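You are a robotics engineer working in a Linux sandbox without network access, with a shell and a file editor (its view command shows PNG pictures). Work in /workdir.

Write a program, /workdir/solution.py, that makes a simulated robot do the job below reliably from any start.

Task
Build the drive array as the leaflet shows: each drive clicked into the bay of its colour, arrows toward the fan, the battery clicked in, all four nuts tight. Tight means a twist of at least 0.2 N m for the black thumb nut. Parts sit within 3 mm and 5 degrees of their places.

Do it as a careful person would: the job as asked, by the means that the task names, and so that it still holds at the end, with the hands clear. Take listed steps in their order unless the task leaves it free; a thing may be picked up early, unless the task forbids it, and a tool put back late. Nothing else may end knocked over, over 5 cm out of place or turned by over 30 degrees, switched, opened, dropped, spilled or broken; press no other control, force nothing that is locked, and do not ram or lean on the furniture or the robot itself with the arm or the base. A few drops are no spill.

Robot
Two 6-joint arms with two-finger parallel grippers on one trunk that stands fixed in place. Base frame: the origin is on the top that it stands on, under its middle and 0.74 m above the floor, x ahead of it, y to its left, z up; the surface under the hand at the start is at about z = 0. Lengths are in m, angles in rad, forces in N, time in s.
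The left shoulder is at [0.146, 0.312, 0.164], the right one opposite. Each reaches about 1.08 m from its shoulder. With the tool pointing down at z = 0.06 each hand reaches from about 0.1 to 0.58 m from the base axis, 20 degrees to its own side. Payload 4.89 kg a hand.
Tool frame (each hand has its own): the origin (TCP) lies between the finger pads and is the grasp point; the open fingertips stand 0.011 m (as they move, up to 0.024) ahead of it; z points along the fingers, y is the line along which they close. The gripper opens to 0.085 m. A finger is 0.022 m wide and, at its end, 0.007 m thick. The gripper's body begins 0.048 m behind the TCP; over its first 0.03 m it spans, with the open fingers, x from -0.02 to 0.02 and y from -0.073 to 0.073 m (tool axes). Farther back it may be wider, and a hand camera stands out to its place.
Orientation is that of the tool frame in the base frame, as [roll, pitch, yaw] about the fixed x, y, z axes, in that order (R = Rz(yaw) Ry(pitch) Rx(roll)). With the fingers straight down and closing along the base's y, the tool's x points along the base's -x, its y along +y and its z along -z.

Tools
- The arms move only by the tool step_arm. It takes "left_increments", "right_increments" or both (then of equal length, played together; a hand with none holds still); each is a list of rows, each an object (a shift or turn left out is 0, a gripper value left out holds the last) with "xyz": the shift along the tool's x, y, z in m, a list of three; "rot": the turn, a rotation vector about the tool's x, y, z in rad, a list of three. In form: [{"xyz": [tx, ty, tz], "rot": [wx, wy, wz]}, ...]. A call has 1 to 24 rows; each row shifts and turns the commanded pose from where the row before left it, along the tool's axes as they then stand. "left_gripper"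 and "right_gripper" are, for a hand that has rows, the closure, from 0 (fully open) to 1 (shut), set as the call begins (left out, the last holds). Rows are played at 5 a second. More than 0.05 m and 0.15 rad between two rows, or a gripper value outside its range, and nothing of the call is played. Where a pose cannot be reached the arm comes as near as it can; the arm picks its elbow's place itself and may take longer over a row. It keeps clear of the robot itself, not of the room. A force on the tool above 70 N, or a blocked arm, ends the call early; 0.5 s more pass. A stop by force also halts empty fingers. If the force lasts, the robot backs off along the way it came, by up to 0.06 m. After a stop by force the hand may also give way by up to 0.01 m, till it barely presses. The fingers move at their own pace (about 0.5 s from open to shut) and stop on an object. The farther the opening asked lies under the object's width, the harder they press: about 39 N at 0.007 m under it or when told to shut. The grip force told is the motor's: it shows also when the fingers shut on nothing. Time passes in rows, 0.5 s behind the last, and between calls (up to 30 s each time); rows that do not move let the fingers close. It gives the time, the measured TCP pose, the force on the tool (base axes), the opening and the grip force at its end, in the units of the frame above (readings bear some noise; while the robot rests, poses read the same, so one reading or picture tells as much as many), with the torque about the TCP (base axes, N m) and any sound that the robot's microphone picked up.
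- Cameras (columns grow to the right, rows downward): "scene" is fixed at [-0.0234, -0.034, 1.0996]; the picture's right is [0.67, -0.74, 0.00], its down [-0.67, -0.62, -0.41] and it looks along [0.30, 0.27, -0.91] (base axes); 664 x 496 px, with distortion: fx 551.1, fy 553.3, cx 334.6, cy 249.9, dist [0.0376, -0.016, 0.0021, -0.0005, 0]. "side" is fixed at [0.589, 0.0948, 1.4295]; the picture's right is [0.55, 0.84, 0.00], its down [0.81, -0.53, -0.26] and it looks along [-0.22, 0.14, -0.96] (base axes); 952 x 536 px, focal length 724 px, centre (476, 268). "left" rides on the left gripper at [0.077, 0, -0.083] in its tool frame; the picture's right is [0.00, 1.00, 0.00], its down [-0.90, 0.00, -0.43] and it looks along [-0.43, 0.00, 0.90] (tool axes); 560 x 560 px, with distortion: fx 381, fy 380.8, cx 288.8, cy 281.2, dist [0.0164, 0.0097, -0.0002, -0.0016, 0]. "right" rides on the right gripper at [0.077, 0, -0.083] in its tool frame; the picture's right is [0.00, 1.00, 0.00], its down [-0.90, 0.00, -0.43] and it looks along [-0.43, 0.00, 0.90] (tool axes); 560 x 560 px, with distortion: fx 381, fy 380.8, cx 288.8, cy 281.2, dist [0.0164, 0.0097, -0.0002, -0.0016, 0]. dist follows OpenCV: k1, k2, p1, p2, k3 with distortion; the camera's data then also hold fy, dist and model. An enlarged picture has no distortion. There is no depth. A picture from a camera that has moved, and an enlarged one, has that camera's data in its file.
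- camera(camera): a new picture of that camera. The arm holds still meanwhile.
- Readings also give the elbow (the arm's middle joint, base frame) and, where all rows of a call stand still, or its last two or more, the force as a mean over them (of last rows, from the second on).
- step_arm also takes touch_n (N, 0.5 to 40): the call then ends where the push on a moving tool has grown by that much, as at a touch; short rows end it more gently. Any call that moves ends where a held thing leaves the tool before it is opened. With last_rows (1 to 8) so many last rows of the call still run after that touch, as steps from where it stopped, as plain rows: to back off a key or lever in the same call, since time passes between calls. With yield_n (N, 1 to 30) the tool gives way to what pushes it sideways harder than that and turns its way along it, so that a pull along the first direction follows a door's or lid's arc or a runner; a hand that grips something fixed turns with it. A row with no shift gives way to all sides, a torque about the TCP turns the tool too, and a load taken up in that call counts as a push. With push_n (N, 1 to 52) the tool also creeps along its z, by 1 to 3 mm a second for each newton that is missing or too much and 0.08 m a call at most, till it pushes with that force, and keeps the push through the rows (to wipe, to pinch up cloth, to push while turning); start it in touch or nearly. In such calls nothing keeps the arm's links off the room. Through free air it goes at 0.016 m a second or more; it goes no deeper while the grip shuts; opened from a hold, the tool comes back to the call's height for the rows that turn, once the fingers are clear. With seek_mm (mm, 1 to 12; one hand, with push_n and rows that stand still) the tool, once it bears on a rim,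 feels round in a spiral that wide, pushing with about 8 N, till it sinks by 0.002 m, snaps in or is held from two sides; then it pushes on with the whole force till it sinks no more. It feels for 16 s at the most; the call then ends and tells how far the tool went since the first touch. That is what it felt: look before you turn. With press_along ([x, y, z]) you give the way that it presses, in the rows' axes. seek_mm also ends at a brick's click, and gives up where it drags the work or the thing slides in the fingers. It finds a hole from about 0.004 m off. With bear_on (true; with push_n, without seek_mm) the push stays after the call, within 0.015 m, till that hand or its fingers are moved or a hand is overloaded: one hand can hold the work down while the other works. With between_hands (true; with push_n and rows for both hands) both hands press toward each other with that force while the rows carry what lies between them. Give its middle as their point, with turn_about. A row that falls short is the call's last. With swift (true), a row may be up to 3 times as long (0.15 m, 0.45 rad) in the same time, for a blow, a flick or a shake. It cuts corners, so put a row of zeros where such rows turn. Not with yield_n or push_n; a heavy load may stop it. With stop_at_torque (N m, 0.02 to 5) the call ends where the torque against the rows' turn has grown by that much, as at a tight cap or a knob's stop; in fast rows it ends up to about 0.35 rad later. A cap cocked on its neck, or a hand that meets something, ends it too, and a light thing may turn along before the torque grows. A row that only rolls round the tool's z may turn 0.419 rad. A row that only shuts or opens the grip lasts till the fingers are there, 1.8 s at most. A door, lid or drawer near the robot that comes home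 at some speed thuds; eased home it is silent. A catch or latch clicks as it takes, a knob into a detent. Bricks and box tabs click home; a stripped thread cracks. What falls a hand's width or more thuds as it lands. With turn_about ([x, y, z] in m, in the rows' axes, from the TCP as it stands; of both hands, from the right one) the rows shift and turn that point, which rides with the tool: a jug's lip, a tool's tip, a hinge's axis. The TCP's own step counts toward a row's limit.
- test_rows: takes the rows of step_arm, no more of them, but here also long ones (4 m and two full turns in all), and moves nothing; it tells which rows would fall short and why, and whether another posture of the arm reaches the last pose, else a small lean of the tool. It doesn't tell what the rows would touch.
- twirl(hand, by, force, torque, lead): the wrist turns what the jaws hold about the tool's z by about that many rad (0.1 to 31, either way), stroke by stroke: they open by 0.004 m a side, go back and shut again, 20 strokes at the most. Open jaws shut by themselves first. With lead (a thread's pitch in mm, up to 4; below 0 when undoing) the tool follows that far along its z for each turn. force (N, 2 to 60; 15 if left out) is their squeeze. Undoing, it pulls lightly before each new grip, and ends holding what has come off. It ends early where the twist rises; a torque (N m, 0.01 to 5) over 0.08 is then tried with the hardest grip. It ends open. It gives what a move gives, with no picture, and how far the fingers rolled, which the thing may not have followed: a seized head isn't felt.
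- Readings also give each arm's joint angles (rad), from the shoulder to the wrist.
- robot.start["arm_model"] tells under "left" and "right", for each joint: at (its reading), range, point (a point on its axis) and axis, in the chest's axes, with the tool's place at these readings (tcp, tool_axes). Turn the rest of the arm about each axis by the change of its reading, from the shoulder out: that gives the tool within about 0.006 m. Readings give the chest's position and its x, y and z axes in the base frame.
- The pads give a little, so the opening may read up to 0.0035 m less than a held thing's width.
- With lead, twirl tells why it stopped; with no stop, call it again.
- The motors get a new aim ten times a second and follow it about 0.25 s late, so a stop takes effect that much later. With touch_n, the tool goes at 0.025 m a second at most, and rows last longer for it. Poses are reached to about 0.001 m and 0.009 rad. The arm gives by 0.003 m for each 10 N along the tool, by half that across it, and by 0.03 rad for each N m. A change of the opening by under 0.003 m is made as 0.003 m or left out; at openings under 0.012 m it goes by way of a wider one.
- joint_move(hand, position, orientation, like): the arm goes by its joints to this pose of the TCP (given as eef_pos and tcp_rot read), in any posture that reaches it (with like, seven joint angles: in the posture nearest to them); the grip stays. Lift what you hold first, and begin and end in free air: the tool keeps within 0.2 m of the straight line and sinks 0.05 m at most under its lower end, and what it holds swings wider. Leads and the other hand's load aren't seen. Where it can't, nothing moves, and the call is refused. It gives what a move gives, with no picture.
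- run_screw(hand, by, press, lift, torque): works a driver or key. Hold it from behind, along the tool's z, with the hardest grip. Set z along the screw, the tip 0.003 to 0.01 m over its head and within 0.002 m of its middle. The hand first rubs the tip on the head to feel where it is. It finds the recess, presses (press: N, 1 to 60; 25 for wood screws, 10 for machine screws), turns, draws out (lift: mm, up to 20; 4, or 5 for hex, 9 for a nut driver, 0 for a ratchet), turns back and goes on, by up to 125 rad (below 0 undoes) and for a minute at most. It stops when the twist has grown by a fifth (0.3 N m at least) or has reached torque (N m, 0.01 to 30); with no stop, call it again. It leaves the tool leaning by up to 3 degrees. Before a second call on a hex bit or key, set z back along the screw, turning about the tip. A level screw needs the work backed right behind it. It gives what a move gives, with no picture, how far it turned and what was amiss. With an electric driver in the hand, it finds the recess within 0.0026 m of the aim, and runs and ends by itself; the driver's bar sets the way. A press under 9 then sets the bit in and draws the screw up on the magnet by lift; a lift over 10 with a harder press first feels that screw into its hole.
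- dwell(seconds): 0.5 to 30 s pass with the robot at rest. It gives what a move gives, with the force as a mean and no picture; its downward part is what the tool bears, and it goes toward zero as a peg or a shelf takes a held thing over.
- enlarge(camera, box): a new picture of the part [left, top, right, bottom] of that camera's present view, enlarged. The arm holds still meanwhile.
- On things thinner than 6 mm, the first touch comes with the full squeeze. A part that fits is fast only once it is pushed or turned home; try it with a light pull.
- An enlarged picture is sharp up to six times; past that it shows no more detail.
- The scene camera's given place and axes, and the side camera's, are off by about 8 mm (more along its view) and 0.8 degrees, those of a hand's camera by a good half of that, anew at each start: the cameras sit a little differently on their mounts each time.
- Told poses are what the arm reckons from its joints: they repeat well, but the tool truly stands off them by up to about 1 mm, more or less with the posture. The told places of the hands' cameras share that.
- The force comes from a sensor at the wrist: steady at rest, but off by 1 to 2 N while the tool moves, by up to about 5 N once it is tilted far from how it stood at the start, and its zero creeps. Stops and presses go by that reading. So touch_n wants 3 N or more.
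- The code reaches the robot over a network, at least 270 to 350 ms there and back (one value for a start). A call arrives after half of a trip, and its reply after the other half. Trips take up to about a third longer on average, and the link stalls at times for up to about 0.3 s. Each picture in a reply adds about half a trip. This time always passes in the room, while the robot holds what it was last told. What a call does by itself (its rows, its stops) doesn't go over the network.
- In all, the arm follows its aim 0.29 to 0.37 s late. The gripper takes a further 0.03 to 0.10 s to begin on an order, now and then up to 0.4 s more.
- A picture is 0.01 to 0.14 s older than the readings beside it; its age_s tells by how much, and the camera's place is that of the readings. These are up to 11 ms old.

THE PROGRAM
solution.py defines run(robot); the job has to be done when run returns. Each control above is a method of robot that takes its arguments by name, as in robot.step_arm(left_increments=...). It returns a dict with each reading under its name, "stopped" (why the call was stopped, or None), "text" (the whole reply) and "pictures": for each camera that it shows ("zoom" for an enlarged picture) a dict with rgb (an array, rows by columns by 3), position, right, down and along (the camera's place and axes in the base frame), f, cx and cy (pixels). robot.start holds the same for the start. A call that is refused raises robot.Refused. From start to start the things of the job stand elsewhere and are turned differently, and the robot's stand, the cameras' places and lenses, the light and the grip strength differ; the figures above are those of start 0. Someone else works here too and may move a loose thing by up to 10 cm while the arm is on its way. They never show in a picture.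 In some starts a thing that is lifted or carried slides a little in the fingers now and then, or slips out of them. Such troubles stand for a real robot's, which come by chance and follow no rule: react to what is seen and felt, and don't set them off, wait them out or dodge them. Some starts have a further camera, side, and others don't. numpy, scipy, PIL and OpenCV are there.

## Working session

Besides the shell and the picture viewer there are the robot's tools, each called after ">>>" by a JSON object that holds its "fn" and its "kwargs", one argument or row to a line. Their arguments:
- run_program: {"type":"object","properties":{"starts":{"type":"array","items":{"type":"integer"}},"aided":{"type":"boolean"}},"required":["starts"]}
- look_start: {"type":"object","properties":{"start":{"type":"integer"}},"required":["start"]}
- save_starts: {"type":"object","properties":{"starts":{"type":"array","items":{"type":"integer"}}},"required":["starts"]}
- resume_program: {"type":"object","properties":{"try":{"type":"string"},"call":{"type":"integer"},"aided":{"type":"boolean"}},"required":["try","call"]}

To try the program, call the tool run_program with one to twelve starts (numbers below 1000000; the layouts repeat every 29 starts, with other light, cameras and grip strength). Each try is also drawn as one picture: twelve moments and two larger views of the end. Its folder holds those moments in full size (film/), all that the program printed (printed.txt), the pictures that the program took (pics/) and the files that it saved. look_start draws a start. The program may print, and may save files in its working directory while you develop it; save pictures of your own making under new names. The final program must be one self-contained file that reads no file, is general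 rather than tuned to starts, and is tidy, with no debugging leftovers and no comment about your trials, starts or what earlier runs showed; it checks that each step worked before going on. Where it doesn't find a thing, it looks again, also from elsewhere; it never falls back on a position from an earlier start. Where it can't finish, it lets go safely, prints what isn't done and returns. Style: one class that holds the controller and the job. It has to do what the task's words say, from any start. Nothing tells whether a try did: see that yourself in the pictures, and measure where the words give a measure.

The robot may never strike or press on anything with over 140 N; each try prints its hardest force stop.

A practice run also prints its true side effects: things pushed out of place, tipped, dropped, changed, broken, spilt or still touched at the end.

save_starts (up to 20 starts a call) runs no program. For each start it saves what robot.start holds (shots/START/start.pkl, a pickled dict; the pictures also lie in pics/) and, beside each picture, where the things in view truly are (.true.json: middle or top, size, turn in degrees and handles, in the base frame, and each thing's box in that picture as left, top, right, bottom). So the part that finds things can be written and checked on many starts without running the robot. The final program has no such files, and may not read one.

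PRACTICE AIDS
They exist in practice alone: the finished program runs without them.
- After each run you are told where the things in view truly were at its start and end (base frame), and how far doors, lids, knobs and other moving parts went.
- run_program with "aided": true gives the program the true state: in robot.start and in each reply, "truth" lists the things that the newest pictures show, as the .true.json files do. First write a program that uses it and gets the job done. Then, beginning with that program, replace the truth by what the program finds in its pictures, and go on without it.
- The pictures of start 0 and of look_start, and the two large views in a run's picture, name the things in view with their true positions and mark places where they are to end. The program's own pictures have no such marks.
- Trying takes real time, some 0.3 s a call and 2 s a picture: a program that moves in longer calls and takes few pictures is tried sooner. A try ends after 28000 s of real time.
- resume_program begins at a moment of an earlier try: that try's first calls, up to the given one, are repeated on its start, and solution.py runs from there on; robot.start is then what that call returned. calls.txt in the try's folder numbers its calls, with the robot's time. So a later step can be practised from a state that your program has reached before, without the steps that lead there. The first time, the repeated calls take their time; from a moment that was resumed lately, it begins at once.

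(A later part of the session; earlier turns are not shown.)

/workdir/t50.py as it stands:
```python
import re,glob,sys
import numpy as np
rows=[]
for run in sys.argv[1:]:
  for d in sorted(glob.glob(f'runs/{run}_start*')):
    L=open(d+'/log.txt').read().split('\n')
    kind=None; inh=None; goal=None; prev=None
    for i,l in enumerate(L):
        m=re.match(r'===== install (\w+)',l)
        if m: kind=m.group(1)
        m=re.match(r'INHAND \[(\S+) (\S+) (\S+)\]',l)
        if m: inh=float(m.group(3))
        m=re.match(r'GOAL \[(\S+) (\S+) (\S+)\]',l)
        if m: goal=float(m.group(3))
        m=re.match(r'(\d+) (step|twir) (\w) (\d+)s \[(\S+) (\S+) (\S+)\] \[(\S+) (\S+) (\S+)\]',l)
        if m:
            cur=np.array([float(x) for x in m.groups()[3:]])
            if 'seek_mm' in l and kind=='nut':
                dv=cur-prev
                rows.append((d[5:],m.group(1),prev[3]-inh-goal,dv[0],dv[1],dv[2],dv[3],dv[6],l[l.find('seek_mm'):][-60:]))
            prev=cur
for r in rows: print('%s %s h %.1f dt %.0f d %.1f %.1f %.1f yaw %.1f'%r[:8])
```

```bash
cd /workdir; python t50.py 013 015 024 025 | awk '$6>8 || ($8*$8+$9*$9)>6'; echo; python t50.py 013 015 024 025 | wc -l;  grep -h "seek_mm" runs/026_start*/log.txt | sed 's/.*the first touch: \[[^]]*\]//' | sort | uniq -c; grep -n -B8 -A22 "^458 " runs/026_start199/log.txt | cut -c1-220
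```

```text
013_start31 535 h 10.3 dt 8 d -2.7 1.1 -5.0 yaw 0.5
013_start33 444 h 11.7 dt 18 d -0.3 -1.2 -6.0 yaw -2.0
024_start147 404 h 12.3 dt 18 d -1.1 -0.7 -6.3 yaw -1.1
024_start169 545 h 13.4 dt 6 d 2.5 -1.7 -5.0 yaw -0.1
025_start183 557 h 11.9 dt 9 d 0.3 -0.1 -4.1 yaw 0.0
025_start185 418 h 11.1 dt 17 d -1.8 -0.8 -4.6 yaw -1.0

59
     15 
      6  | stopped in row 3 (left hand): it sank and bears again, or is held from two sides; the commanded pose is now the measured one
     14  | stopped in row 3 (right hand): it sank and bears again, or is held from two sides; the commanded pose is now the measured one
      1 247 step R 486s [178.1 212.9 143.7] [-0.6 -0.5 -90.1] F [0.1 -2.5 1.3] g16.1 push_n=9 seek_mm=3 
      1 254 step R 502s [178.7 213.0 142.9] [-0.4 0.0 -89.8] F [-0.4 0.7 -0.2] g16.1 push_n=9 seek_mm=3 
      1 271 step R 548s [278.6 213.4 143.0] [-0.7 -0.3 -89.9] F [-0.3 -0.4 -0.0] g14.7 push_n=9 seek_mm=3 
      1 273 step R 540s [278.6 212.5 142.1] [-0.1 -0.8 -89.7] F [-3.4 -3.5 1.8] g14.8 push_n=9 seek_mm=3 
      1 278 step R 564s [178.6 -31.8 142.4] [-0.4 0.1 -135.1] F [-0.5 -0.8 0.0] g14.7 push_n=9 seek_mm=3 
      1 282 step R 573s [177.5 -33.2 142.6] [-0.6 -0.3 -135.0] F [0.3 -0.5 -0.3] g14.8 push_n=9 seek_mm=3 
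      1 292 step R 603s [177.4 -31.4 142.9] [0.7 0.6 -135.2] F [-0.6 -2.5 0.7] g14.7 push_n=9 seek_mm=3 
      1 301 step R 622s [277.9 212.2 142.7] [0.6 0.2 -89.8] F [-0.5 -0.6 0.3] g14.7 push_n=9 seek_mm=3 
      1 302 step L 592s [327.8 -31.1 142.9] [0.1 -0.2 134.7] F [-1.6 0.2 0.4] g15.9 push_n=9 seek_mm=3 
      1 308 step L 587s [226.9 212.4 143.4] [0.6 0.9 179.9] F [0.1 0.4 0.2] g15.0 push_n=9 seek_mm=3 
      1 325 step R 681s [277.8 -31.6 143.0] [0.7 -0.3 -90.0] F [-0.4 -0.5 -0.0] g14.7 push_n=9 seek_mm=3 
      1 326 step R 647s [228.4 361.9 143.5] [0.2 0.6 -90.2] F [-0.7 -0.1 -0.1] g15.2 push_n=9 seek_mm=3 
      1 328 step L 643s [229.6 313.5 142.9] [-0.2 0.4 44.9] F [0.3 0.1 -0.4] g14.8 push_n=9 seek_mm=3 
      1 374 step R 757s [178.0 -32.0 144.3] [0.4 0.7 -135.1] F [-0.2 -0.1 -0.1] g14.8 push_n=9 seek_mm=3 
517-454 step L 1016s [227.0 -32.2 212.3] [-0.2 0.1 134.9] F [-0.2 0.9 0.2] g26.2  
518-455 pic enter nut/measure [208, 245, 403, 440]
519-  fit measure nut 0.84 [227.0 -32.1 194.1] y134.8 t0.3 from first start [-0.2 0.3 -1.0]
520-INHAND [0.3 0.1 18.0] y0.0 t179.7 moved [0.3 0.1 -1.1]
521-  fit target nut post 0.80 [226.9 -31.9 146.0] y-0.1 t0.0 from first start [1.0 1.4 -0.0]
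522-GOAL [226.9 -31.9 142.0] y134.9 t0.0
523-456 step L 1019s [227.2 -32.2 178.9] [-0.2 0.1 134.9] F [0.2 0.2 0.3] g26.2  
524-457 step L 1021s [227.5 -32.3 171.7] [-0.2 0.1 134.9] F [-0.1 0.5 0.3] g25.9 touch_n=4 stopped in row 6 (left hand): TOUCH
525:458 step L 1039s [224.3 -30.0 165.0] [1.2 1.0 137.0] F [-0.5 -0.5 7.3] g24.8 push_n=9 seek_mm=3 the left tool went since the first touch: [-0.0026, 0.0017, -0.0016]
526-459 twir L 1105s [224.1 -29.7 162.6] [-0.8 -0.4 -22.4] F [0.4 0.3 -0.2] g37.4 by=25 lead=1.0 torque=0.3 fingers rolled: 18.5 | strokes: 7
527-460 step L 1107s [224.1 -29.8 182.3] [-0.8 -0.4 -22.4] F [-0.1 0.8 0.3] g40.9 c=0.53 
528-461 pic tighten nut/offset nut [195, 209, 420, 435]
529-  fit offset nut nut 0.86 [224.9 -30.4 146.9] y150.7 t0.5 from first start [-2.1 1.6 4.9]
530-OFFSET [2.6 0.4 4.9] y15.8 t0.5
531-462 step L 1109s [224.2 -30.2 166.4] [-0.4 -0.2 -22.9] F [0.1 0.4 0.5] g40.9  
532-463 step L 1110s [225.2 -29.9 166.4] [-0.6 0.3 -22.4] F [-0.3 0.4 0.7] g40.9  
533-464 twir L 1174s [223.6 -29.9 163.8] [0.4 0.1 -22.2] F [0.0 1.0 0.9] g38.1 by=25 lead=1.0 torque=0.3 fingers rolled: 15.708 | strokes: 6
534-465 step L 1175s [223.5 -29.7 184.0] [0.4 0.1 -22.2] F [-0.3 0.9 0.6] g41.3 c=0.53 
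535-466 pic tighten nut/offset nut [210, 216, 412, 418]
536-  fit offset nut nut 0.85 [224.4 -30.0 144.7] y150.6 t0.5 from first start [-2.6 1.9 2.7]
537-OFFSET [3.2 0.5 2.7] y15.7 t0.5
538-467 step L 1178s [225.1 -29.4 164.0] [-0.7 0.7 -21.7] F [-0.1 0.6 0.6] g41.3  
539-468 step L 1179s [224.1 -30.7 165.0] [0.4 -0.3 -22.5] F [0.0 0.6 0.8] g41.3  
540-469 step L 1181s [223.9 -29.8 164.9] [-0.1 -0.2 -21.9] F [-0.1 0.6 0.6] g41.3  
541-470 twir L 1215s [223.3 -29.6 164.2] [-0.1 0.5 110.9] F [-0.1 0.4 0.6] g38.1 by=25 lead=1.0 torque=0.3 fingers rolled: 3.508 | strokes: 4 | stopped: the twist at the wrist rose to the torque asked for
542-471 step L 1217s [223.2 -29.3 184.2] [-0.1 0.5 110.9] F [-0.3 0.7 0.7] g41.3 c=0.53 
543-472 pic tighten nut/offset nut [186, 200, 419, 433]
544-  fit offset nut nut 0.84 [223.0 -29.9 141.3] y132.4 t0.3 from first start [-4.0 2.0 -0.7]
545-OFFSET [4.2 1.4 -0.7] y-2.6 t0.3
546-473 step L 1219s [223.3 -29.4 161.3] [-0.1 0.5 110.9] F [-0.1 0.7 0.6] g41.3  
547-474 step L 1221s [222.7 -30.7 161.4] [0.3 -0.6 110.9] F [-0.3 0.6 0.7] g41.3  
```

```bash
cd /workdir; grep -n "PRINT" runs/025_start183/log.txt | head; grep -n -B22 -A3 "PRINT nut" runs/025_start183/log.txt | cut -c1-200 | head -60; sed -n '547,575p' runs/026_start199/log.txt | cut -c1-200
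```

```text
520:PRINT nut: it is not to be seen in its place
898:PRINT Stopped: no loose part is to be found for: nut. Not done: nut.
498-WAY left cost 0.67 gap 38 grip [0.0 -0.0 19.0] y180.0 t0.0 take [196.2 -242.5 35.5] y-64.8 t0.2 put [177.3 -32.7 161.0] y-45.0 t0.0
499-423 step L 934s [197.1 -241.7 82.9] [0.3 -0.2 115.3] F [-0.3 -1.2 -1.1] g38.0 c=0.55 
500-424 pic take nut [214, 236, 355, 376]
501-  fit take nut nut 0.86 [196.0 -240.7 16.4] y115.2 t0.2 from first start [-0.1 1.7 -0.1]
502-425 step L 936s [196.1 -240.7 71.2] [0.3 -0.2 115.3] F [-0.2 -1.3 -0.7] g38.0  
503-426 step L 938s [196.3 -241.1 35.8] [0.3 -0.2 115.3] F [-0.1 -1.4 -0.7] g38.0 touch_n=5 
504-427 step L 940s [196.3 -241.1 35.9] [0.3 -0.2 115.3] F [-0.2 -1.4 -0.6] g26.0 c=1.0 
505-428 step L 943s [196.0 -240.9 70.6] [0.3 -0.2 115.3] F [-0.3 -1.3 -0.7] g26.0 touch_n=15 
506-430 step L 946s [178.3 -32.5 210.6] [0.0 -0.2 135.1] F [-0.5 -0.6 -0.8] g26.0  
507-431 pic enter nut/measure [184, 264, 388, 468]
508-  fit measure nut 0.85 [178.1 -32.3 190.6] y135.2 t0.1 from first start [1.0 -0.3 -3.2]
509-INHAND [-0.5 0.5 20.2] y0.0 t179.9 moved [-0.5 0.5 1.2]
510-  fit target nut post 0.79 [176.7 -30.9 146.0] y0.0 t0.0 from first start [1.0 3.4 -0.0]
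511-GOAL [176.7 -30.9 142.0] y135.0 t0.0
512-432 step L 948s [175.5 -30.3 180.9] [0.4 0.0 135.1] F [-0.4 -1.3 -0.9] g26.0  
513-433 step L 950s [176.5 -31.5 180.0] [-0.6 -0.3 135.1] F [-0.7 -1.1 -0.7] g26.0  
514-434 step L 951s [176.3 -30.9 179.6] [0.5 -0.2 135.1] F [-0.5 -1.2 -1.0] g26.0  
515-435 step L 953s [176.1 -30.8 172.1] [0.5 -0.2 135.1] F [-0.4 -1.7 -0.1] g25.2 touch_n=4 stopped in row 7 (left hand): TOUCH
516-436 twir L 974s [176.1 -30.3 169.9] [0.3 0.1 155.2] F [-0.7 -1.0 -0.7] g0.0 by=25 lead=1.0 torque=0.3 heard: thud, thud, thud | fingers rolled: 2.793 | strokes: 2 | stopped: the grip shut on nothi
517-437 step L 975s [175.9 -30.4 190.1] [0.3 0.1 155.2] F [-0.7 -0.7 -0.6] g40.0 c=0.53 
518-438 pic tighten nut/offset nut [181, 230, 406, 454]
519-  fit offset nut nut 0.27 [175.8 -31.5 140.8] y144.8 t0.0 from first start [-1.0 -0.6 -1.2]
520:PRINT nut: it is not to be seen in its place
521-===== recover nut [176.6 -30.9 151.9] y135.1 t0.6
522-439 step L 978s [175.7 -30.3 230.1] [0.3 0.1 155.2] F [-0.5 -1.0 -0.5] g40.0  
523-===== inspect nut [176.6 -30.9 151.9] y135.1 t0.6
474 step L 1221s [222.7 -30.7 161.4] [0.3 -0.6 110.9] F [-0.3 0.6 0.7] g41.3  
475 step L 1222s [223.0 -29.8 160.8] [-0.1 0.5 110.9] F [-0.2 0.4 0.8] g41.3  
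476 twir L 1234s [223.1 -29.6 161.0] [-0.1 0.4 107.5] F [-0.0 0.5 0.5] g38.1 by=25 lead=1.0 torque=0.3 fingers rolled: 0.0 | strokes: 2 | stopped: the twist at the wrist rose to the torque asked for
477 step L 1236s [222.9 -29.6 181.0] [-0.1 0.4 107.6] F [-0.2 0.9 0.5] g41.3 c=0.53 
478 pic tighten nut/offset nut [185, 204, 408, 427]
  fit offset nut nut 0.84 [222.8 -29.8 141.8] y157.7 t0.5 from first start [-4.2 2.1 -0.2]
OFFSET [4.4 1.4 -0.2] y22.7 t0.5
479 step L 1238s [223.4 -29.6 162.4] [-0.2 -0.1 107.5] F [0.1 0.5 0.8] g41.3  
480 step L 1240s [221.9 -29.8 161.1] [-0.2 0.4 107.5] F [-0.0 0.6 0.9] g41.3  
481 step L 1241s [223.3 -29.8 162.2] [0.3 -0.1 107.5] F [-0.2 0.7 0.7] g41.3  
PRINT nut: it does not get tight
===== recover nut [222.8 -29.8 141.8] y157.7 t0.5
482 step L 1243s [223.2 -29.7 202.0] [0.3 -0.1 107.6] F [-0.1 1.0 0.5] g41.3  
===== inspect nut [222.8 -29.8 141.8] y157.7 t0.5
484 step L 1248s [209.8 -34.0 251.4] [-0.1 3.0 18.2] F [-0.0 0.7 0.2] g85.1 c=0.0 
485 pic inspect nut [198, 117, 400, 319]
487 step L 1253s [226.5 -41.8 251.1] [-0.2 3.1 109.8] F [-0.5 0.5 0.6] g85.1 c=0.0 
488 pic inspect nut [199, 119, 400, 321]
490 step L 1258s [234.8 -24.6 250.9] [0.1 3.1 -158.6] F [-0.0 0.3 0.8] g85.1 c=0.0 
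491 pic inspect nut [197, 118, 399, 320]
  fit nut 1.00 3 views
INSPECT True [222.6 -29.2 141.6] y-110.7 t0.1
===== inspect nut [352.8 -114.8 17.0] y0.0 t0.0
493 step L 1264s [359.8 -103.4 127.1] [0.1 3.1 -120.9] F [0.1 0.5 0.5] g85.1 c=0.0 
494 pic  [198, 120, 394, 316]
496 step L 1270s [359.1 -126.3 126.6] [0.0 2.8 118.8] F [-0.0 0.7 0.6] g85.1 c=0.0 
497 pic  [204, 122, 400, 318]
499 step L 1274s [346.4 -125.9 127.2] [-0.2 2.9 55.5] F [0.2 0.6 0.7] g85.1 c=0.0 
500 pic  [194, 120, 393, 319]
```

```bash
cd /workdir; cat src/a_head.py
```

```text
"""Builds the drive array: battery and drives, fan and filter, sleeves, top plate, thumb nuts."""
import contextlib
import itertools
from types import SimpleNamespace as Record

import cv2
import numpy as np
from scipy import ndimage
from scipy.optimize import least_squares
from scipy.spatial import KDTree
from scipy.spatial.transform import Rotation

HANDS = ('right', 'left')
UP = np.array([0.0, 0.0, 1.0])
OPEN = 0.085
LIFT = 0.035  # clears rack, holder and pegs

# The kit, in metres. The chassis frame lies in the middle of its top, with y toward the battery bay.
BOARD_TOP, DECK, BAY_DEPTH, POST_TOP = 0.009, 0.045, 0.026, 0.101
CHASSIS = (0.125, 0.270, 0.036)
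POSTS = [(x, y) for y in (0.122, -0.122) for x in (-0.05, 0.05)]
BAYS = {'battery': 0.110, 'red': 0.074, 'yellow': 0.041, 'green': 0.008, 'blue': -0.025,
        'fan': -0.064, 'filter': -0.099}
DRIVES = ('red', 'yellow', 'green', 'blue')
LABEL, LABEL_X = (0.0153, 0.0223), 0.0515
SIZES = {'battery': (0.050, 0.020, 0.072), 'fan': (0.080, 0.025, 0.098), 'filter': (0.080, 0.012, 0.106),
         'sleeve': (0.016, 0.016, 0.086), 'nut': (0.027, 0.027, 0.016), 'plate': (0.125, 0.270, 0.003),
         **{colour: (0.076, 0.013, 0.104) for colour in DRIVES}}
ROUND, CLICKING = ('sleeve', 'nut'), ('battery', *DRIVES)
HANDLE, HANDLE_TOP = (0.016, 0.108, 0.009), 0.040
# The leaflet's order. The red drive would bar the fingers' way to the battery bay, so it waits for the battery.
STEPS = (('battery', 'yellow', 'blue', 'green'), ('red',), ('fan', 'filter'), ('sleeve',) * 4, ('plate',), ('nut',) * 4)
NUT_TORQUE, PITCH_MM = 0.3, 1.0
# Hue and its spread in degrees, and the least saturation.
HUES = {'red': (0, 12, 0.45), 'yellow': (52, 10, 0.5), 'green': (128, 28, 0.35), 'blue': (226, 20, 0.35), 'battery': (25, 7, 0.68)}
FAINT = 0.012  # the contrast per pixel of an edge that is barely seen
CELL = 0.0015  # the grain of maps of the table


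# ---------------------------------------------------------------- poses

def pose(position=(0, 0, 0), rotvec=(0, 0, 0)):
    T = np.eye(4)
    T[:3, :3] = Rotation.from_rotvec(rotvec).as_matrix()
    T[:3, 3] = position
    return T


def spin(angle):
    return pose(rotvec=(0, 0, angle))


def lean(angle):
    return pose(rotvec=(0, angle, 0))


def shifted(T, shift):
    return pose(shift) @ T


def raised(T, height):
    return shifted(T, UP * height)


def inverse(T):
    return np.linalg.inv(T)


def apply(T, points):
    return np.asarray(points, float) @ np.swapaxes(T[..., :3, :3], -1, -2) + (T[:3, 3] if T.ndim == 2 else T[:, None, :3, 3])


def step_between(A, B):
    """Shift and rotation vector that take pose A to pose B, in A's axes."""
    D = inverse(A) @ B
    return D[..., :3, 3], Rotation.from_matrix(D[..., :3, :3]).as_rotvec()


def unit(v):
    return v / np.maximum(np.linalg.norm(v, axis=-1, keepdims=True), 1e-12)


def dot(a, b):
    return np.einsum('...i,...i->...', a, b)


def heading(T):
    return np.arctan2(T[1, 0], T[0, 0])


def slant(T):
    """Angle between a pose's z axis and the vertical, whichever way up."""
    return np.arccos(min(1.0, abs(T[2, 2])))


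def levelled(T, height):
    return pose((*T[:2, 3], height)) @ spin(heading(T))


DOWN = lean(np.pi)
QUARTER_TURNS = np.pi / 2 * np.array([(0, 1, 0), (1, 0, 0), (0, -1, 0), (-1, 0, 0)])


# ---------------------------------------------------------------- the arms' geometry

def read_arm(model, chest):
    """Link lengths and limits of one arm, from the model that the robot tells."""
    point, axis, limit = (np.array(model[key]) for key in ('point', 'axis', 'range'))
    wrist = abs((point[6] - point[5]) @ axis[5])
    return Record(base=point[0] + chest, offset=(point[5] - point[0]) @ axis[1],
                  upper=np.linalg.norm(np.cross(point[3] - point[1], axis[1])),
                  fore=np.linalg.norm(point[4] - point[3]), wrist=wrist,
                  tool=np.sqrt(np.sum((model['tcp'] - point[5]) ** 2) - wrist ** 2),
                  low=np.array([-2.0, limit[1, 0], 0.25, -1.3, 0.5, limit[6, 0]]) + 0.05,
                  high=np.array([2.0, limit[1, 1], limit[3, 1], 1.3, np.pi - 0.5, limit[6, 1]]) - 0.05)


def arm_plane(angle):
    zero = np.zeros_like(angle)
    return np.stack([np.cos(angle), np.sin(angle), zero], -1), np.stack([-np.sin(angle), np.cos(angle), zero], -1)


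def posture_for(arm, T):
    """Elbow-up angles (heading, shoulder, elbow, wrist pitch, wrist side, roll) for tool poses; NaN out of reach."""
    x, z = T[..., :3, 0], T[..., :3, 2]
    w = T[..., :3, 3] - arm.tool * z - arm.base
    with np.errstate(invalid='ignore'):
        turn = np.arctan2(w[..., 1], w[..., 0]) - np.arcsin(arm.offset / np.hypot(w[..., 0], w[..., 1]))
        out, across = arm_plane(turn)
        link = unit(np.cross(z, across))
        pitch = np.arctan2(-link[..., 2], dot(link, out))
        a, b = dot(w, out) - arm.wrist * np.cos(pitch), w[..., 2] + arm.wrist * np.sin(pitch)
        elbow = np.arccos((a * a + b * b - arm.upper ** 2 - arm.fore ** 2) / (2 * arm.upper * arm.fore))
        shoulder = np.arctan2(a, b) - np.arctan2(arm.fore * np.sin(elbow), arm.upper + arm.fore * np.cos(elbow))
        roll = np.arctan2(-dot(x, np.cross(z, link)), -dot(x, link))
        return np.stack([turn, shoulder, elbow, pitch, np.arccos(dot(z, across)), roll], -1)


def skeleton(arm, q):
    """Tool poses and link capsules (end, end, radius) for rows of postures."""
    turn, shoulder, elbow, pitch, side, roll = np.atleast_2d(q).T[..., None]
    out, across = arm_plane(turn[:, 0])
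    inward = np.sign(arm.offset) * across
    base = arm.base + 0 * out
    bend = base + arm.upper * (np.sin(shoulder) * out + np.cos(shoulder) * UP)
    end = bend + arm.fore * (np.sin(shoulder + elbow) * out + np.cos(shoulder + elbow) * UP)
    link = np.cos(pitch) * out - np.sin(pitch) * UP
    z = np.cos(side) * across - np.sin(side) * (np.sin(pitch) * out + np.cos(pitch) * UP)
    x = -np.cos(roll) * link - np.sin(roll) * np.cross(z, link)
    first = end + arm.offset * across
    second = first + arm.wrist * link
    T = np.tile(np.eye(4), (len(out), 1, 1))
    T[:, :3] = np.stack([x, np.cross(z, x), z, second + arm.tool * z], -1)
    capsules = [(base - 0.1 * UP, base + 0.02 * UP, 0.075), (base + 0.125 * inward, bend + 0.125 * inward, 0.088),
                (bend, end, 0.058), (end - 0.013 * inward, first, 0.05), (first, second, 0.05), (second - 0.01 * z, second + 0.1 * z, 0.048)]
    return T, capsules


def finger_lead(gap):
    """How far the fingertips stand ahead of the TCP at this opening."""
    return np.sqrt(0.0575 ** 2 - (gap / 2 - 0.0056) ** 2) - 0.033


def hand_balls(gap):
    """Balls (x, y, z, radius) in the tool frame that cover the fingers, the gripper's body and the camera."""
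    tip, half = finger_lead(gap), gap / 2
    balls = [(0.082, 0, -0.097, 0.032), (0.05, 0, -0.11, 0.025), (0, 0, -0.12, 0.042), (0, 0, -0.085, 0.04)]
    for s in (-1, 1):
        balls += [(-0.045, s * 0.009, z, 0.016) for z in (-0.096, -0.115)]
        balls += [(x, s * (half + 0.0037), tip - h, 0.0038) for x in (-0.0075, 0, 0.0075) for h in (0.0035, 0.0105)]
        balls += [(x, s * (half + y), tip - 0.0005, 0.0005) for x in (-0.0105, 0.0105) for y in (0.0005, 0.0065)]
        balls += [(x, s * (half + 0.0065), tip - h, 0.0068) for x in (-0.0055, 0.0055) for h in (0.022, 0.032)]
        balls += [(x, s * (half + 0.016), tip - 0.05, 0.012) for x in (-0.008, 0.008)]
        balls += [(0, s * (0.036 + half * 0.4), -0.058, 0.022), (0, s * 0.015, -0.068, 0.022)]
    return np.array(balls)


def box_gaps(points, boxes):
    """Signed distance from each point to the nearest of the boxes (pose, size)."""
    frames = inverse(np.array([T for T, _ in boxes]))
    local = points @ frames[:, :3, :3].reshape(-1, 3).T
    d = np.abs(local.reshape(*points.shape[:-1], -1, 3) + frames[:, :3, 3]) - np.array([size for _, size in boxes]) / 2
    return (np.linalg.norm(np.maximum(d, 0), axis=-1) + np.minimum(d.max(-1), 0)).min(-1)


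def capsule_gaps(points, capsules):
    """Distance from each point (rows, n, 3) to the nearest of the capsules."""
    gaps = []
    for a, b, radius in capsules:
        a, span = a[:, None], (b - a)[:, None]
        along = np.clip(dot(points - a, span) / dot(span, span), 0, 1)
        gaps.append(np.linalg.norm(points - a - along[..., None] * span, axis=-1) - radius)
    return np.min(gaps, 0)


def capsule_balls(capsules):
    """Centres (rows, n, 3) and radii of balls strung along capsules."""
    centres, radii = [], []
    for a, b, radius in capsules:
        count = int(np.nanmax(np.linalg.norm(b - a, axis=-1), initial=0) / 0.04) + 2
        centres += [a + (b - a) * t for t in np.linspace(0, 1, count)]
        radii += [radius] * count
    return np.stack(centres, 1), np.array(radii)


def snapped(T):
    """The nearest pose that the arm can be aimed at: whole millimetres and half degrees."""
    angles = np.round(Rotation.from_matrix(T[:3, :3]).as_euler('xyz', degrees=True) * 2) / 2
    return pose(np.round(T[:3, 3], 3), Rotation.from_euler('xyz', angles, degrees=True).as_rotvec())


def line(A, B, stride=0.045, turn=0.135):
    """Poses in equal steps from A to B, A left out."""
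    shift, rotvec = step_between(A, B)
    count = int(max(np.linalg.norm(shift) / stride, np.linalg.norm(rotvec) / turn) - 1e-6) + 1
    return [A @ pose(shift * k / count, rotvec * k / count) for k in range(1, count + 1)]


def through(poses):
    return [T for A, B in zip(poses, poses[1:]) for T in line(A, B)]


def column_over(arm, T):
    """T and poses ever higher over it, drawn in toward the shoulder where the arm is nearly stretched."""
    poses, inward = [T], unit((arm.base - T[:3, 3]) * (1, 1, 0))
    for step in (0.02, 0.02, 0.03, 0.03, 0.03, 0.03, 0.04, 0.045, 0.045):
        higher = raised(poses[-1], step)
        poses.append(higher if posture_for(arm, higher)[2] > arm.low[2] + 0.1 else shifted(higher, step * inward))
    return poses


def sweep(arm, start, end):
    """Tool poses, each a row apart, as the joints turn evenly from one posture to another."""
    share = np.linspace(0, 1, 61)
    T = skeleton(arm, start + share[:, None] * (end - start))[0]
    shift, rotvec = step_between(T[:-1], T[1:])
    rows = np.r_[0, np.cumsum(np.maximum(np.linalg.norm(shift, axis=1) / 0.045, np.linalg.norm(rotvec, axis=1) / 0.135))]
    share = np.interp(np.linspace(0, rows[-1], int(rows[-1]) + 2)[1:], rows, share)
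    return list(skeleton(arm, start + share[:, None] * (end - start))[0])


def rows_along(start, poses):
    shifts, turns = step_between(np.array([start, *poses[:-1]]), np.array(poses))
    return [{'xyz': shift.round(7).tolist(), 'rot': turn.round(7).tolist()} for shift, turn in zip(shifts, turns)]


def part_boxes(kind, T):
    """The boxes (pose, size) that a part fills."""
    if kind != 'plate':
        return [(T, SIZES[kind])]
    return [(T, SIZES[kind]), (T @ pose((0, 0, HANDLE_TOP / 2 - 0.0015)), (*HANDLE[:2], HANDLE_TOP))]


def boxes_of(parts):
    return [box for part in parts for box in part_boxes(part.kind, part.pose)]


def box_points(T, size):
    """Points over a box, no more than 2 cm apart."""
    spans = [np.linspace(-s / 2, s / 2, int(s / 0.02) + 2) for s in size]
    return apply(T, list(itertools.product(*spans)))


def slab(x, y, top):
    """A box that stands on the table and spans these ranges."""
    return pose((np.mean(x), np.mean(y), 0)), (np.ptp(x), np.ptp(y), 2 * top)


def square(centre, half):
    return np.array([centre[:2] - half, centre[:2] + half])


def apart(A, B):
    """Distance and angle between two poses."""
    return [np.linalg.norm(step) for step in step_between(A, B)]


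def backed(T, distance):
    """Tool poses drawn back as nearly upward as they can go without the fingers shifting along their closing line."""
    moved, closing = np.array(T), T[..., :3, 1]
    moved[..., :3, 3] += distance * unit(UP - closing * closing[..., 2:])
    return moved


def box_grips(frame, size, tilts, depths):
    """Ways to hold a box across the y axis of a frame in its middle.
    A tilt is the fingers' angle to the frame's z axis; a depth is how far their tips pass a point 12 mm inside the box."""
    size = np.abs(size @ frame[:3, :3])
    width, grips = size[1], []
    for yaw, tilt, (rank, depth), spare in itertools.product((0, np.pi), np.radians(tilts), enumerate(depths), (0.012, 0.007)):
        turn = spin(yaw) @ lean(np.pi + tilt)
        anchor = -np.sign(turn[:3, 2]) * (np.abs(turn[:3, 2]) > 0.64) * np.maximum(size / 2 - 0.012, 0)
        grips.append(Record(pose=frame @ pose(anchor) @ turn @ pose((0, 0, depth - finger_lead(width))), width=width,
                            gap=min(width + spare, OPEN), cost=0.25 * rank + 0.15 * (spare < 0.01)))
    return grips


def nut_grips(tilts, asides, depths):
    """Ways to hold a nut by its rim: the fingers' angle to its axis, and how far their tips stand aside of its middle and pass it."""
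    width, rim, grips = 0.026, np.linspace(-0.004, 0.008, 13)[:, None] * UP, []
    for yaw, tilt, aside, depth, spare in itertools.product((0, np.pi), np.radians(tilts), asides, depths, (0.012, 0.007)):
        T = pose(rim.mean(0)) @ spin(yaw) @ lean(np.pi + tilt) @ pose((aside, 0, depth - finger_lead(width)))
        across, _, along = apply(inverse(T), rim).T
        hold = np.mean((np.abs(across) < 0.009) & (along < finger_lead(width) - 0.002))
        if hold > 0.25:
            grips.append(Record(pose=T, width=width, gap=width + spare, cost=1.3 - hold - 50 * depth + 20 * abs(aside) + 0.15 * (spare < 0.01)))
    return grips


def seating_grips(kind):
    """The grips in which a part can be put into its place."""
    if kind == 'nut':
        return nut_grips([0], [0], (0.007, 0.0045, 0.002, 0))
    if kind == 'plate':
        return box_grips(pose((0, 0, HANDLE_TOP - 0.0135)) @ spin(np.pi / 2), (*HANDLE[:2], 0.024), [0], [0.008])
    return box_grips(np.eye(4), SIZES[kind], (0, -8, 8, -15, 15, -22, 22, -30, 30, -38, 38), (0.011, 0.005))


def turning_grips(kind, tilts=range(-165, 180, 15)):
    """The grips in which a part can be lifted to be set down another way up."""
    if kind == 'plate':
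        return seating_grips(kind)
    if kind == 'nut':
        return nut_grips(tilts, (0, -0.003, 0.003, -0.006, 0.006), (0.007, 0.005, 0.0035, 0.002, 0.0005))
    edgewise = box_grips(spin(np.pi / 2), SIZES[kind], tilts, (0.006, 0, -0.004, -0.007)) if kind in BAYS else []
    return box_grips(np.eye(4), SIZES[kind], tilts, (0.005, 0.001, -0.003)) + edgewise


def lying(kind):
    """The turns that lay a part on one of its sides, or so nearly that it settles there."""
    if kind in BAYS:
        return [pose(rotvec=turn) for turn in QUARTER_TURNS]
    return [lean(angle) for angle in np.radians({'plate': (), 'sleeve': (90,), 'nut': (90, 105)}[kind])]


def alike(kind, T):
    """Poses that a part's symmetry makes the same as T, as far as they offer other grips."""
    if kind not in ROUND:
        return [T]
    level = T @ spin(np.arctan2(T[2, 1], T[2, 0]))
    if kind == 'nut':
        return [(T if slant(T) < 0.1 else level) @ spin(k * np.pi / 6) for k in range(6)]
    return [T @ spin(k * np.pi / 8) for k in range(8)] if slant(T) < 0.3 else [level, level @ lean(np.pi)]


def is_entered(kind, offset, depth):
    """Whether a part that stands off its place by this offset has gone into its bay or onto its posts."""
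    return (np.hypot(*offset[:2, 3]) < 0.004 and -0.004 < offset[2, 3] < depth - 0.002 and offset[2, 2] > 0.99 and
            (kind in ROUND or offset[0, 0] > 0.99))


def is_home(kind, offset):
    """Whether a part that is seen off its place by this offset sits there. Heights show only roughly from above."""
    height = max(apply(offset, (*post, 0))[2] for post in POSTS) if kind == 'plate' else offset[2, 3]
    limit = 0.009 if kind == 'sleeve' else 0.0038 if kind in ('nut', *CLICKING) else 0.003
    return np.hypot(*offset[:2, 3]) < 0.004 and height < limit and slant(offset) < 0.07


def load_points(kind, in_hand):
    return np.concatenate([box_points(*box) for box in part_boxes(kind, in_hand)])
```

```bash
cd /workdir; for s in 180 202; do grep -n -B16 -A22 "PRINT plate" runs/026_start$s/log.txt | cut -c1-210; echo ------; done
```

```text
370-319 step R 642s [277.3 -32.5 191.2] [1.3 -1.1 -90.0] F [-1.2 -0.2 0.3] g22.7  
371-320 pic push_home sleeve/offset sleeve [88, 92, 506, 509]
372-  fit track_chassis chassis 0.82 [228.2 90.1 45.2] y0.1 t0.0 from first start [-0.1 -0.3 0.2]
373-  fit offset sleeve sleeve 0.71 [278.7 -32.3 87.6] y90.0 t0.0 from first start [0.3 -0.5 -0.4]
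374-OFFSET [-0.5 -0.3 -0.4] y-0.0 t0.0
375-===== install plate [377.6 90.0 11.5] y-0.1 t0.4
376-WAY right cost 0.06 gap 28 grip [-0.0 -0.0 42.9] y90.0 t0.0 take [377.9 90.0 54.5] y89.9 t0.4 put [228.2 90.1 175.4] y90.1 t0.0
377-324 step R 647s [227.4 90.0 325.0] [0.3 -0.1 -90.1] F [-0.8 0.3 0.5] g85.1 c=0.0 
378-325 pic  [104, 0, 481, 376]
379-  fit track_chassis chassis 0.82 [228.2 90.1 44.8] y-0.1 t0.1 from first start [-0.1 -0.0 -0.2]
380-327 step R 651s [378.6 89.2 243.6] [-0.4 -0.2 -90.0] F [-0.4 0.3 0.3] g28.0 c=0.67 
381-328 pic take plate [116, 0, 468, 352]
382-  fit take plate plate 0.80 [378.2 89.8 10.6] y-0.1 t0.3 from first start [0.6 -0.2 -0.9]
383-329 step R 655s [379.6 89.5 88.8] [-0.2 0.7 -90.0] F [-0.7 0.0 0.3] g28.0  
384-330 step R 656s [378.7 89.4 88.8] [-0.7 0.7 -90.0] F [-0.6 0.2 0.5] g28.0  
385-331 step R 658s [378.9 89.6 71.9] [-0.8 0.6 -90.0] F [-0.7 0.5 1.9] g28.0 touch_n=5 stopped in row 6 (right hand): TOUCH
386:PRINT plate: the fingers met something on their way down
387-===== recover plate [378.2 89.8 10.6] y-0.1 t0.3
388-332 step R 660s [378.7 89.3 112.1] [-0.7 0.7 -90.0] F [-1.0 0.3 -0.2] g28.0  
389-===== inspect plate [378.2 89.8 10.6] y-0.1 t0.3
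390-334 step R 664s [397.0 78.2 214.6] [0.3 3.3 -30.5] F [-1.0 0.1 0.0] g85.1 c=0.0 
391-335 pic inspect plate [54, 0, 542, 488]
392-337 step R 669s [366.3 70.6 213.7] [-0.0 3.6 -122.2] F [-0.0 0.4 -0.1] g85.1 c=0.0 
393-338 pic inspect plate [43, 0, 478, 434]
394-340 step R 674s [359.9 101.4 214.2] [-0.2 3.6 146.4] F [-1.0 0.1 -0.2] g85.1 c=0.0 
395-341 pic inspect plate [57, 0, 546, 488]
396-INSPECT True [364.3 143.8 10.6] y179.4 t0.0
397-===== install plate [364.3 143.8 10.6] y179.4 t0.0
398-WAY right cost 0.04 gap 28 grip [0.0 0.0 42.9] y-90.0 t0.0 take [364.2 143.8 53.5] y89.4 t0.0 put [228.2 90.1 175.4] y89.9 t0.0
399-345 step R 689s [228.2 90.3 324.4] [0.3 -0.2 -90.1] F [-0.7 0.3 -0.4] g85.1 c=0.0 
400-346 pic  [106, 0, 484, 377]
401-  fit track_chassis chassis 0.81 [228.1 90.2 44.8] y-0.1 t0.1 from first start [-0.0 0.1 -0.2]
402-348 step R 693s [364.4 143.6 243.8] [0.2 -0.1 -90.6] F [-0.4 0.7 -0.4] g28.3 c=0.67 
403-349 pic take plate [119, 0, 470, 351]
404-  fit take plate plate 0.80 [364.2 143.6 10.5] y179.4 t0.3 from first start [-0.0 -0.3 -0.1]
405-350 step R 696s [364.6 143.7 88.7] [-0.4 -0.3 -90.6] F [-0.3 0.4 0.1] g28.3  
406-351 step R 699s [363.9 143.5 54.1] [-0.4 -0.3 -90.6] F [-1.3 0.3 0.1] g28.3 touch_n=5 
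407-352 step R 701s [364.1 143.4 54.5] [-0.3 -0.3 -90.6] F [0.2 -0.5 0.9] g16.0 c=1.0 
408-353 step R 704s [363.9 143.1 89.1] [-0.4 -0.3 -90.6] F [-0.6 0.2 -4.6] g16.0 touch_n=15 
------
369-318 step R 662s [277.0 -30.8 193.0] [0.5 -0.9 -90.0] F [-0.6 -0.5 -0.2] g23.1  
370-319 pic push_home sleeve/offset sleeve [118, 118, 478, 478]
371-  fit track_chassis chassis 0.87 [227.3 91.0 45.3] y0.0 t0.1 from first start [-0.4 0.0 0.3]
372-  fit offset sleeve sleeve 0.81 [277.6 -32.1 89.3] y90.0 t0.1 from first start [0.1 -1.2 1.3]
373-OFFSET [-1.2 -0.1 1.3] y-0.0 t0.1
374-===== install plate [377.5 90.4 11.6] y-0.0 t0.1
375-WAY right cost 0.05 gap 28 grip [-0.0 -0.0 42.9] y90.0 t0.0 take [377.6 90.4 54.5] y90.0 t0.1 put [227.3 91.0 175.4] y90.0 t0.0
376-323 step R 667s [225.4 90.6 324.4] [0.1 -0.3 -90.0] F [-0.6 -0.2 0.2] g85.1 c=0.0 
377-324 pic  [102, 0, 479, 377]
378-  fit track_chassis chassis 0.84 [227.4 90.7 45.1] y-0.0 t0.0 from first start [0.1 -0.3 0.1]
379-326 step R 671s [376.8 90.1 244.8] [0.2 -0.2 -90.0] F [0.2 0.0 -0.2] g27.5 c=0.67 
380-327 pic take plate [117, 0, 470, 352]
381-  fit take plate plate 0.78 [377.6 90.5 10.6] y-0.0 t0.4 from first start [0.1 0.1 -0.9]
382-328 step R 675s [377.8 90.2 88.5] [-0.3 1.0 -90.0] F [-0.1 0.1 -0.2] g27.5  
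383-329 step R 676s [377.7 90.3 88.5] [-0.3 0.5 -90.0] F [-0.4 -0.1 -0.0] g27.5  
384-330 step R 678s [377.9 90.4 72.3] [-0.4 0.5 -90.0] F [-0.4 0.0 1.1] g27.9 touch_n=5 stopped in row 6 (right hand): TOUCH
385:PRINT plate: the fingers met something on their way down
386-===== recover plate [377.6 90.5 10.6] y-0.0 t0.4
387-331 step R 680s [377.9 90.4 112.2] [-0.3 0.5 -90.0] F [-0.4 -0.1 -0.2] g27.5  
388-===== inspect plate [377.6 90.5 10.6] y-0.0 t0.4
389-333 step R 684s [394.9 80.5 212.1] [-0.1 2.8 -29.9] F [-0.4 0.1 -0.2] g85.1 c=0.0 
390-334 pic inspect plate [63, 0, 527, 464]
391-336 step R 690s [364.5 72.7 212.6] [0.0 2.9 -121.9] F [0.0 -0.2 -0.3] g85.1 c=0.0 
392-337 pic inspect plate [59, 0, 467, 408]
393-339 step R 695s [359.0 102.3 212.6] [0.1 2.9 146.7] F [-0.2 -0.2 -0.2] g85.1 c=0.0 
394-340 pic inspect plate [71, 0, 532, 461]
395-INSPECT True [363.9 152.7 10.9] y0.4 t0.3
396-===== install plate [363.9 152.7 10.9] y0.4 t0.3
397-WAY right cost 0.05 gap 28 grip [-0.0 -0.0 42.9] y90.0 t0.0 take [363.7 152.6 53.8] y90.4 t0.3 put [227.4 90.7 175.4] y90.0 t0.0
398-344 step R 710s [225.6 91.4 324.6] [0.1 0.0 -89.7] F [-0.4 -0.1 -0.4] g85.1 c=0.0 
399-345 pic  [104, 0, 480, 375]
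400-  fit track_chassis chassis 0.83 [227.4 90.8 45.1] y-0.0 t0.1 from first start [-0.0 0.1 0.1]
401-347 step R 714s [361.3 153.6 243.1] [0.6 -0.3 -89.2] F [-0.1 0.2 -0.4] g27.9 c=0.67 
402-348 pic take plate [118, 0, 471, 352]
403-  fit take plate plate 0.83 [364.0 152.3 10.6] y0.4 t0.5 from first start [0.0 -0.4 -0.3]
404-349 step R 718s [364.5 151.3 88.1] [-0.3 0.7 -89.7] F [-0.2 0.2 -0.2] g27.9  
405-350 step R 719s [363.2 152.5 88.2] [0.8 0.3 -89.6] F [-0.3 -0.2 -0.1] g27.9  
406-351 step R 721s [364.7 151.6 88.0] [-0.3 0.7 -89.7] F [-0.3 -0.1 -0.4] g27.9  
407-352 step R 724s [364.7 151.7 52.5] [-0.3 0.7 -89.7] F [-0.3 -0.2 -0.1] g27.9 touch_n=5 
------
```

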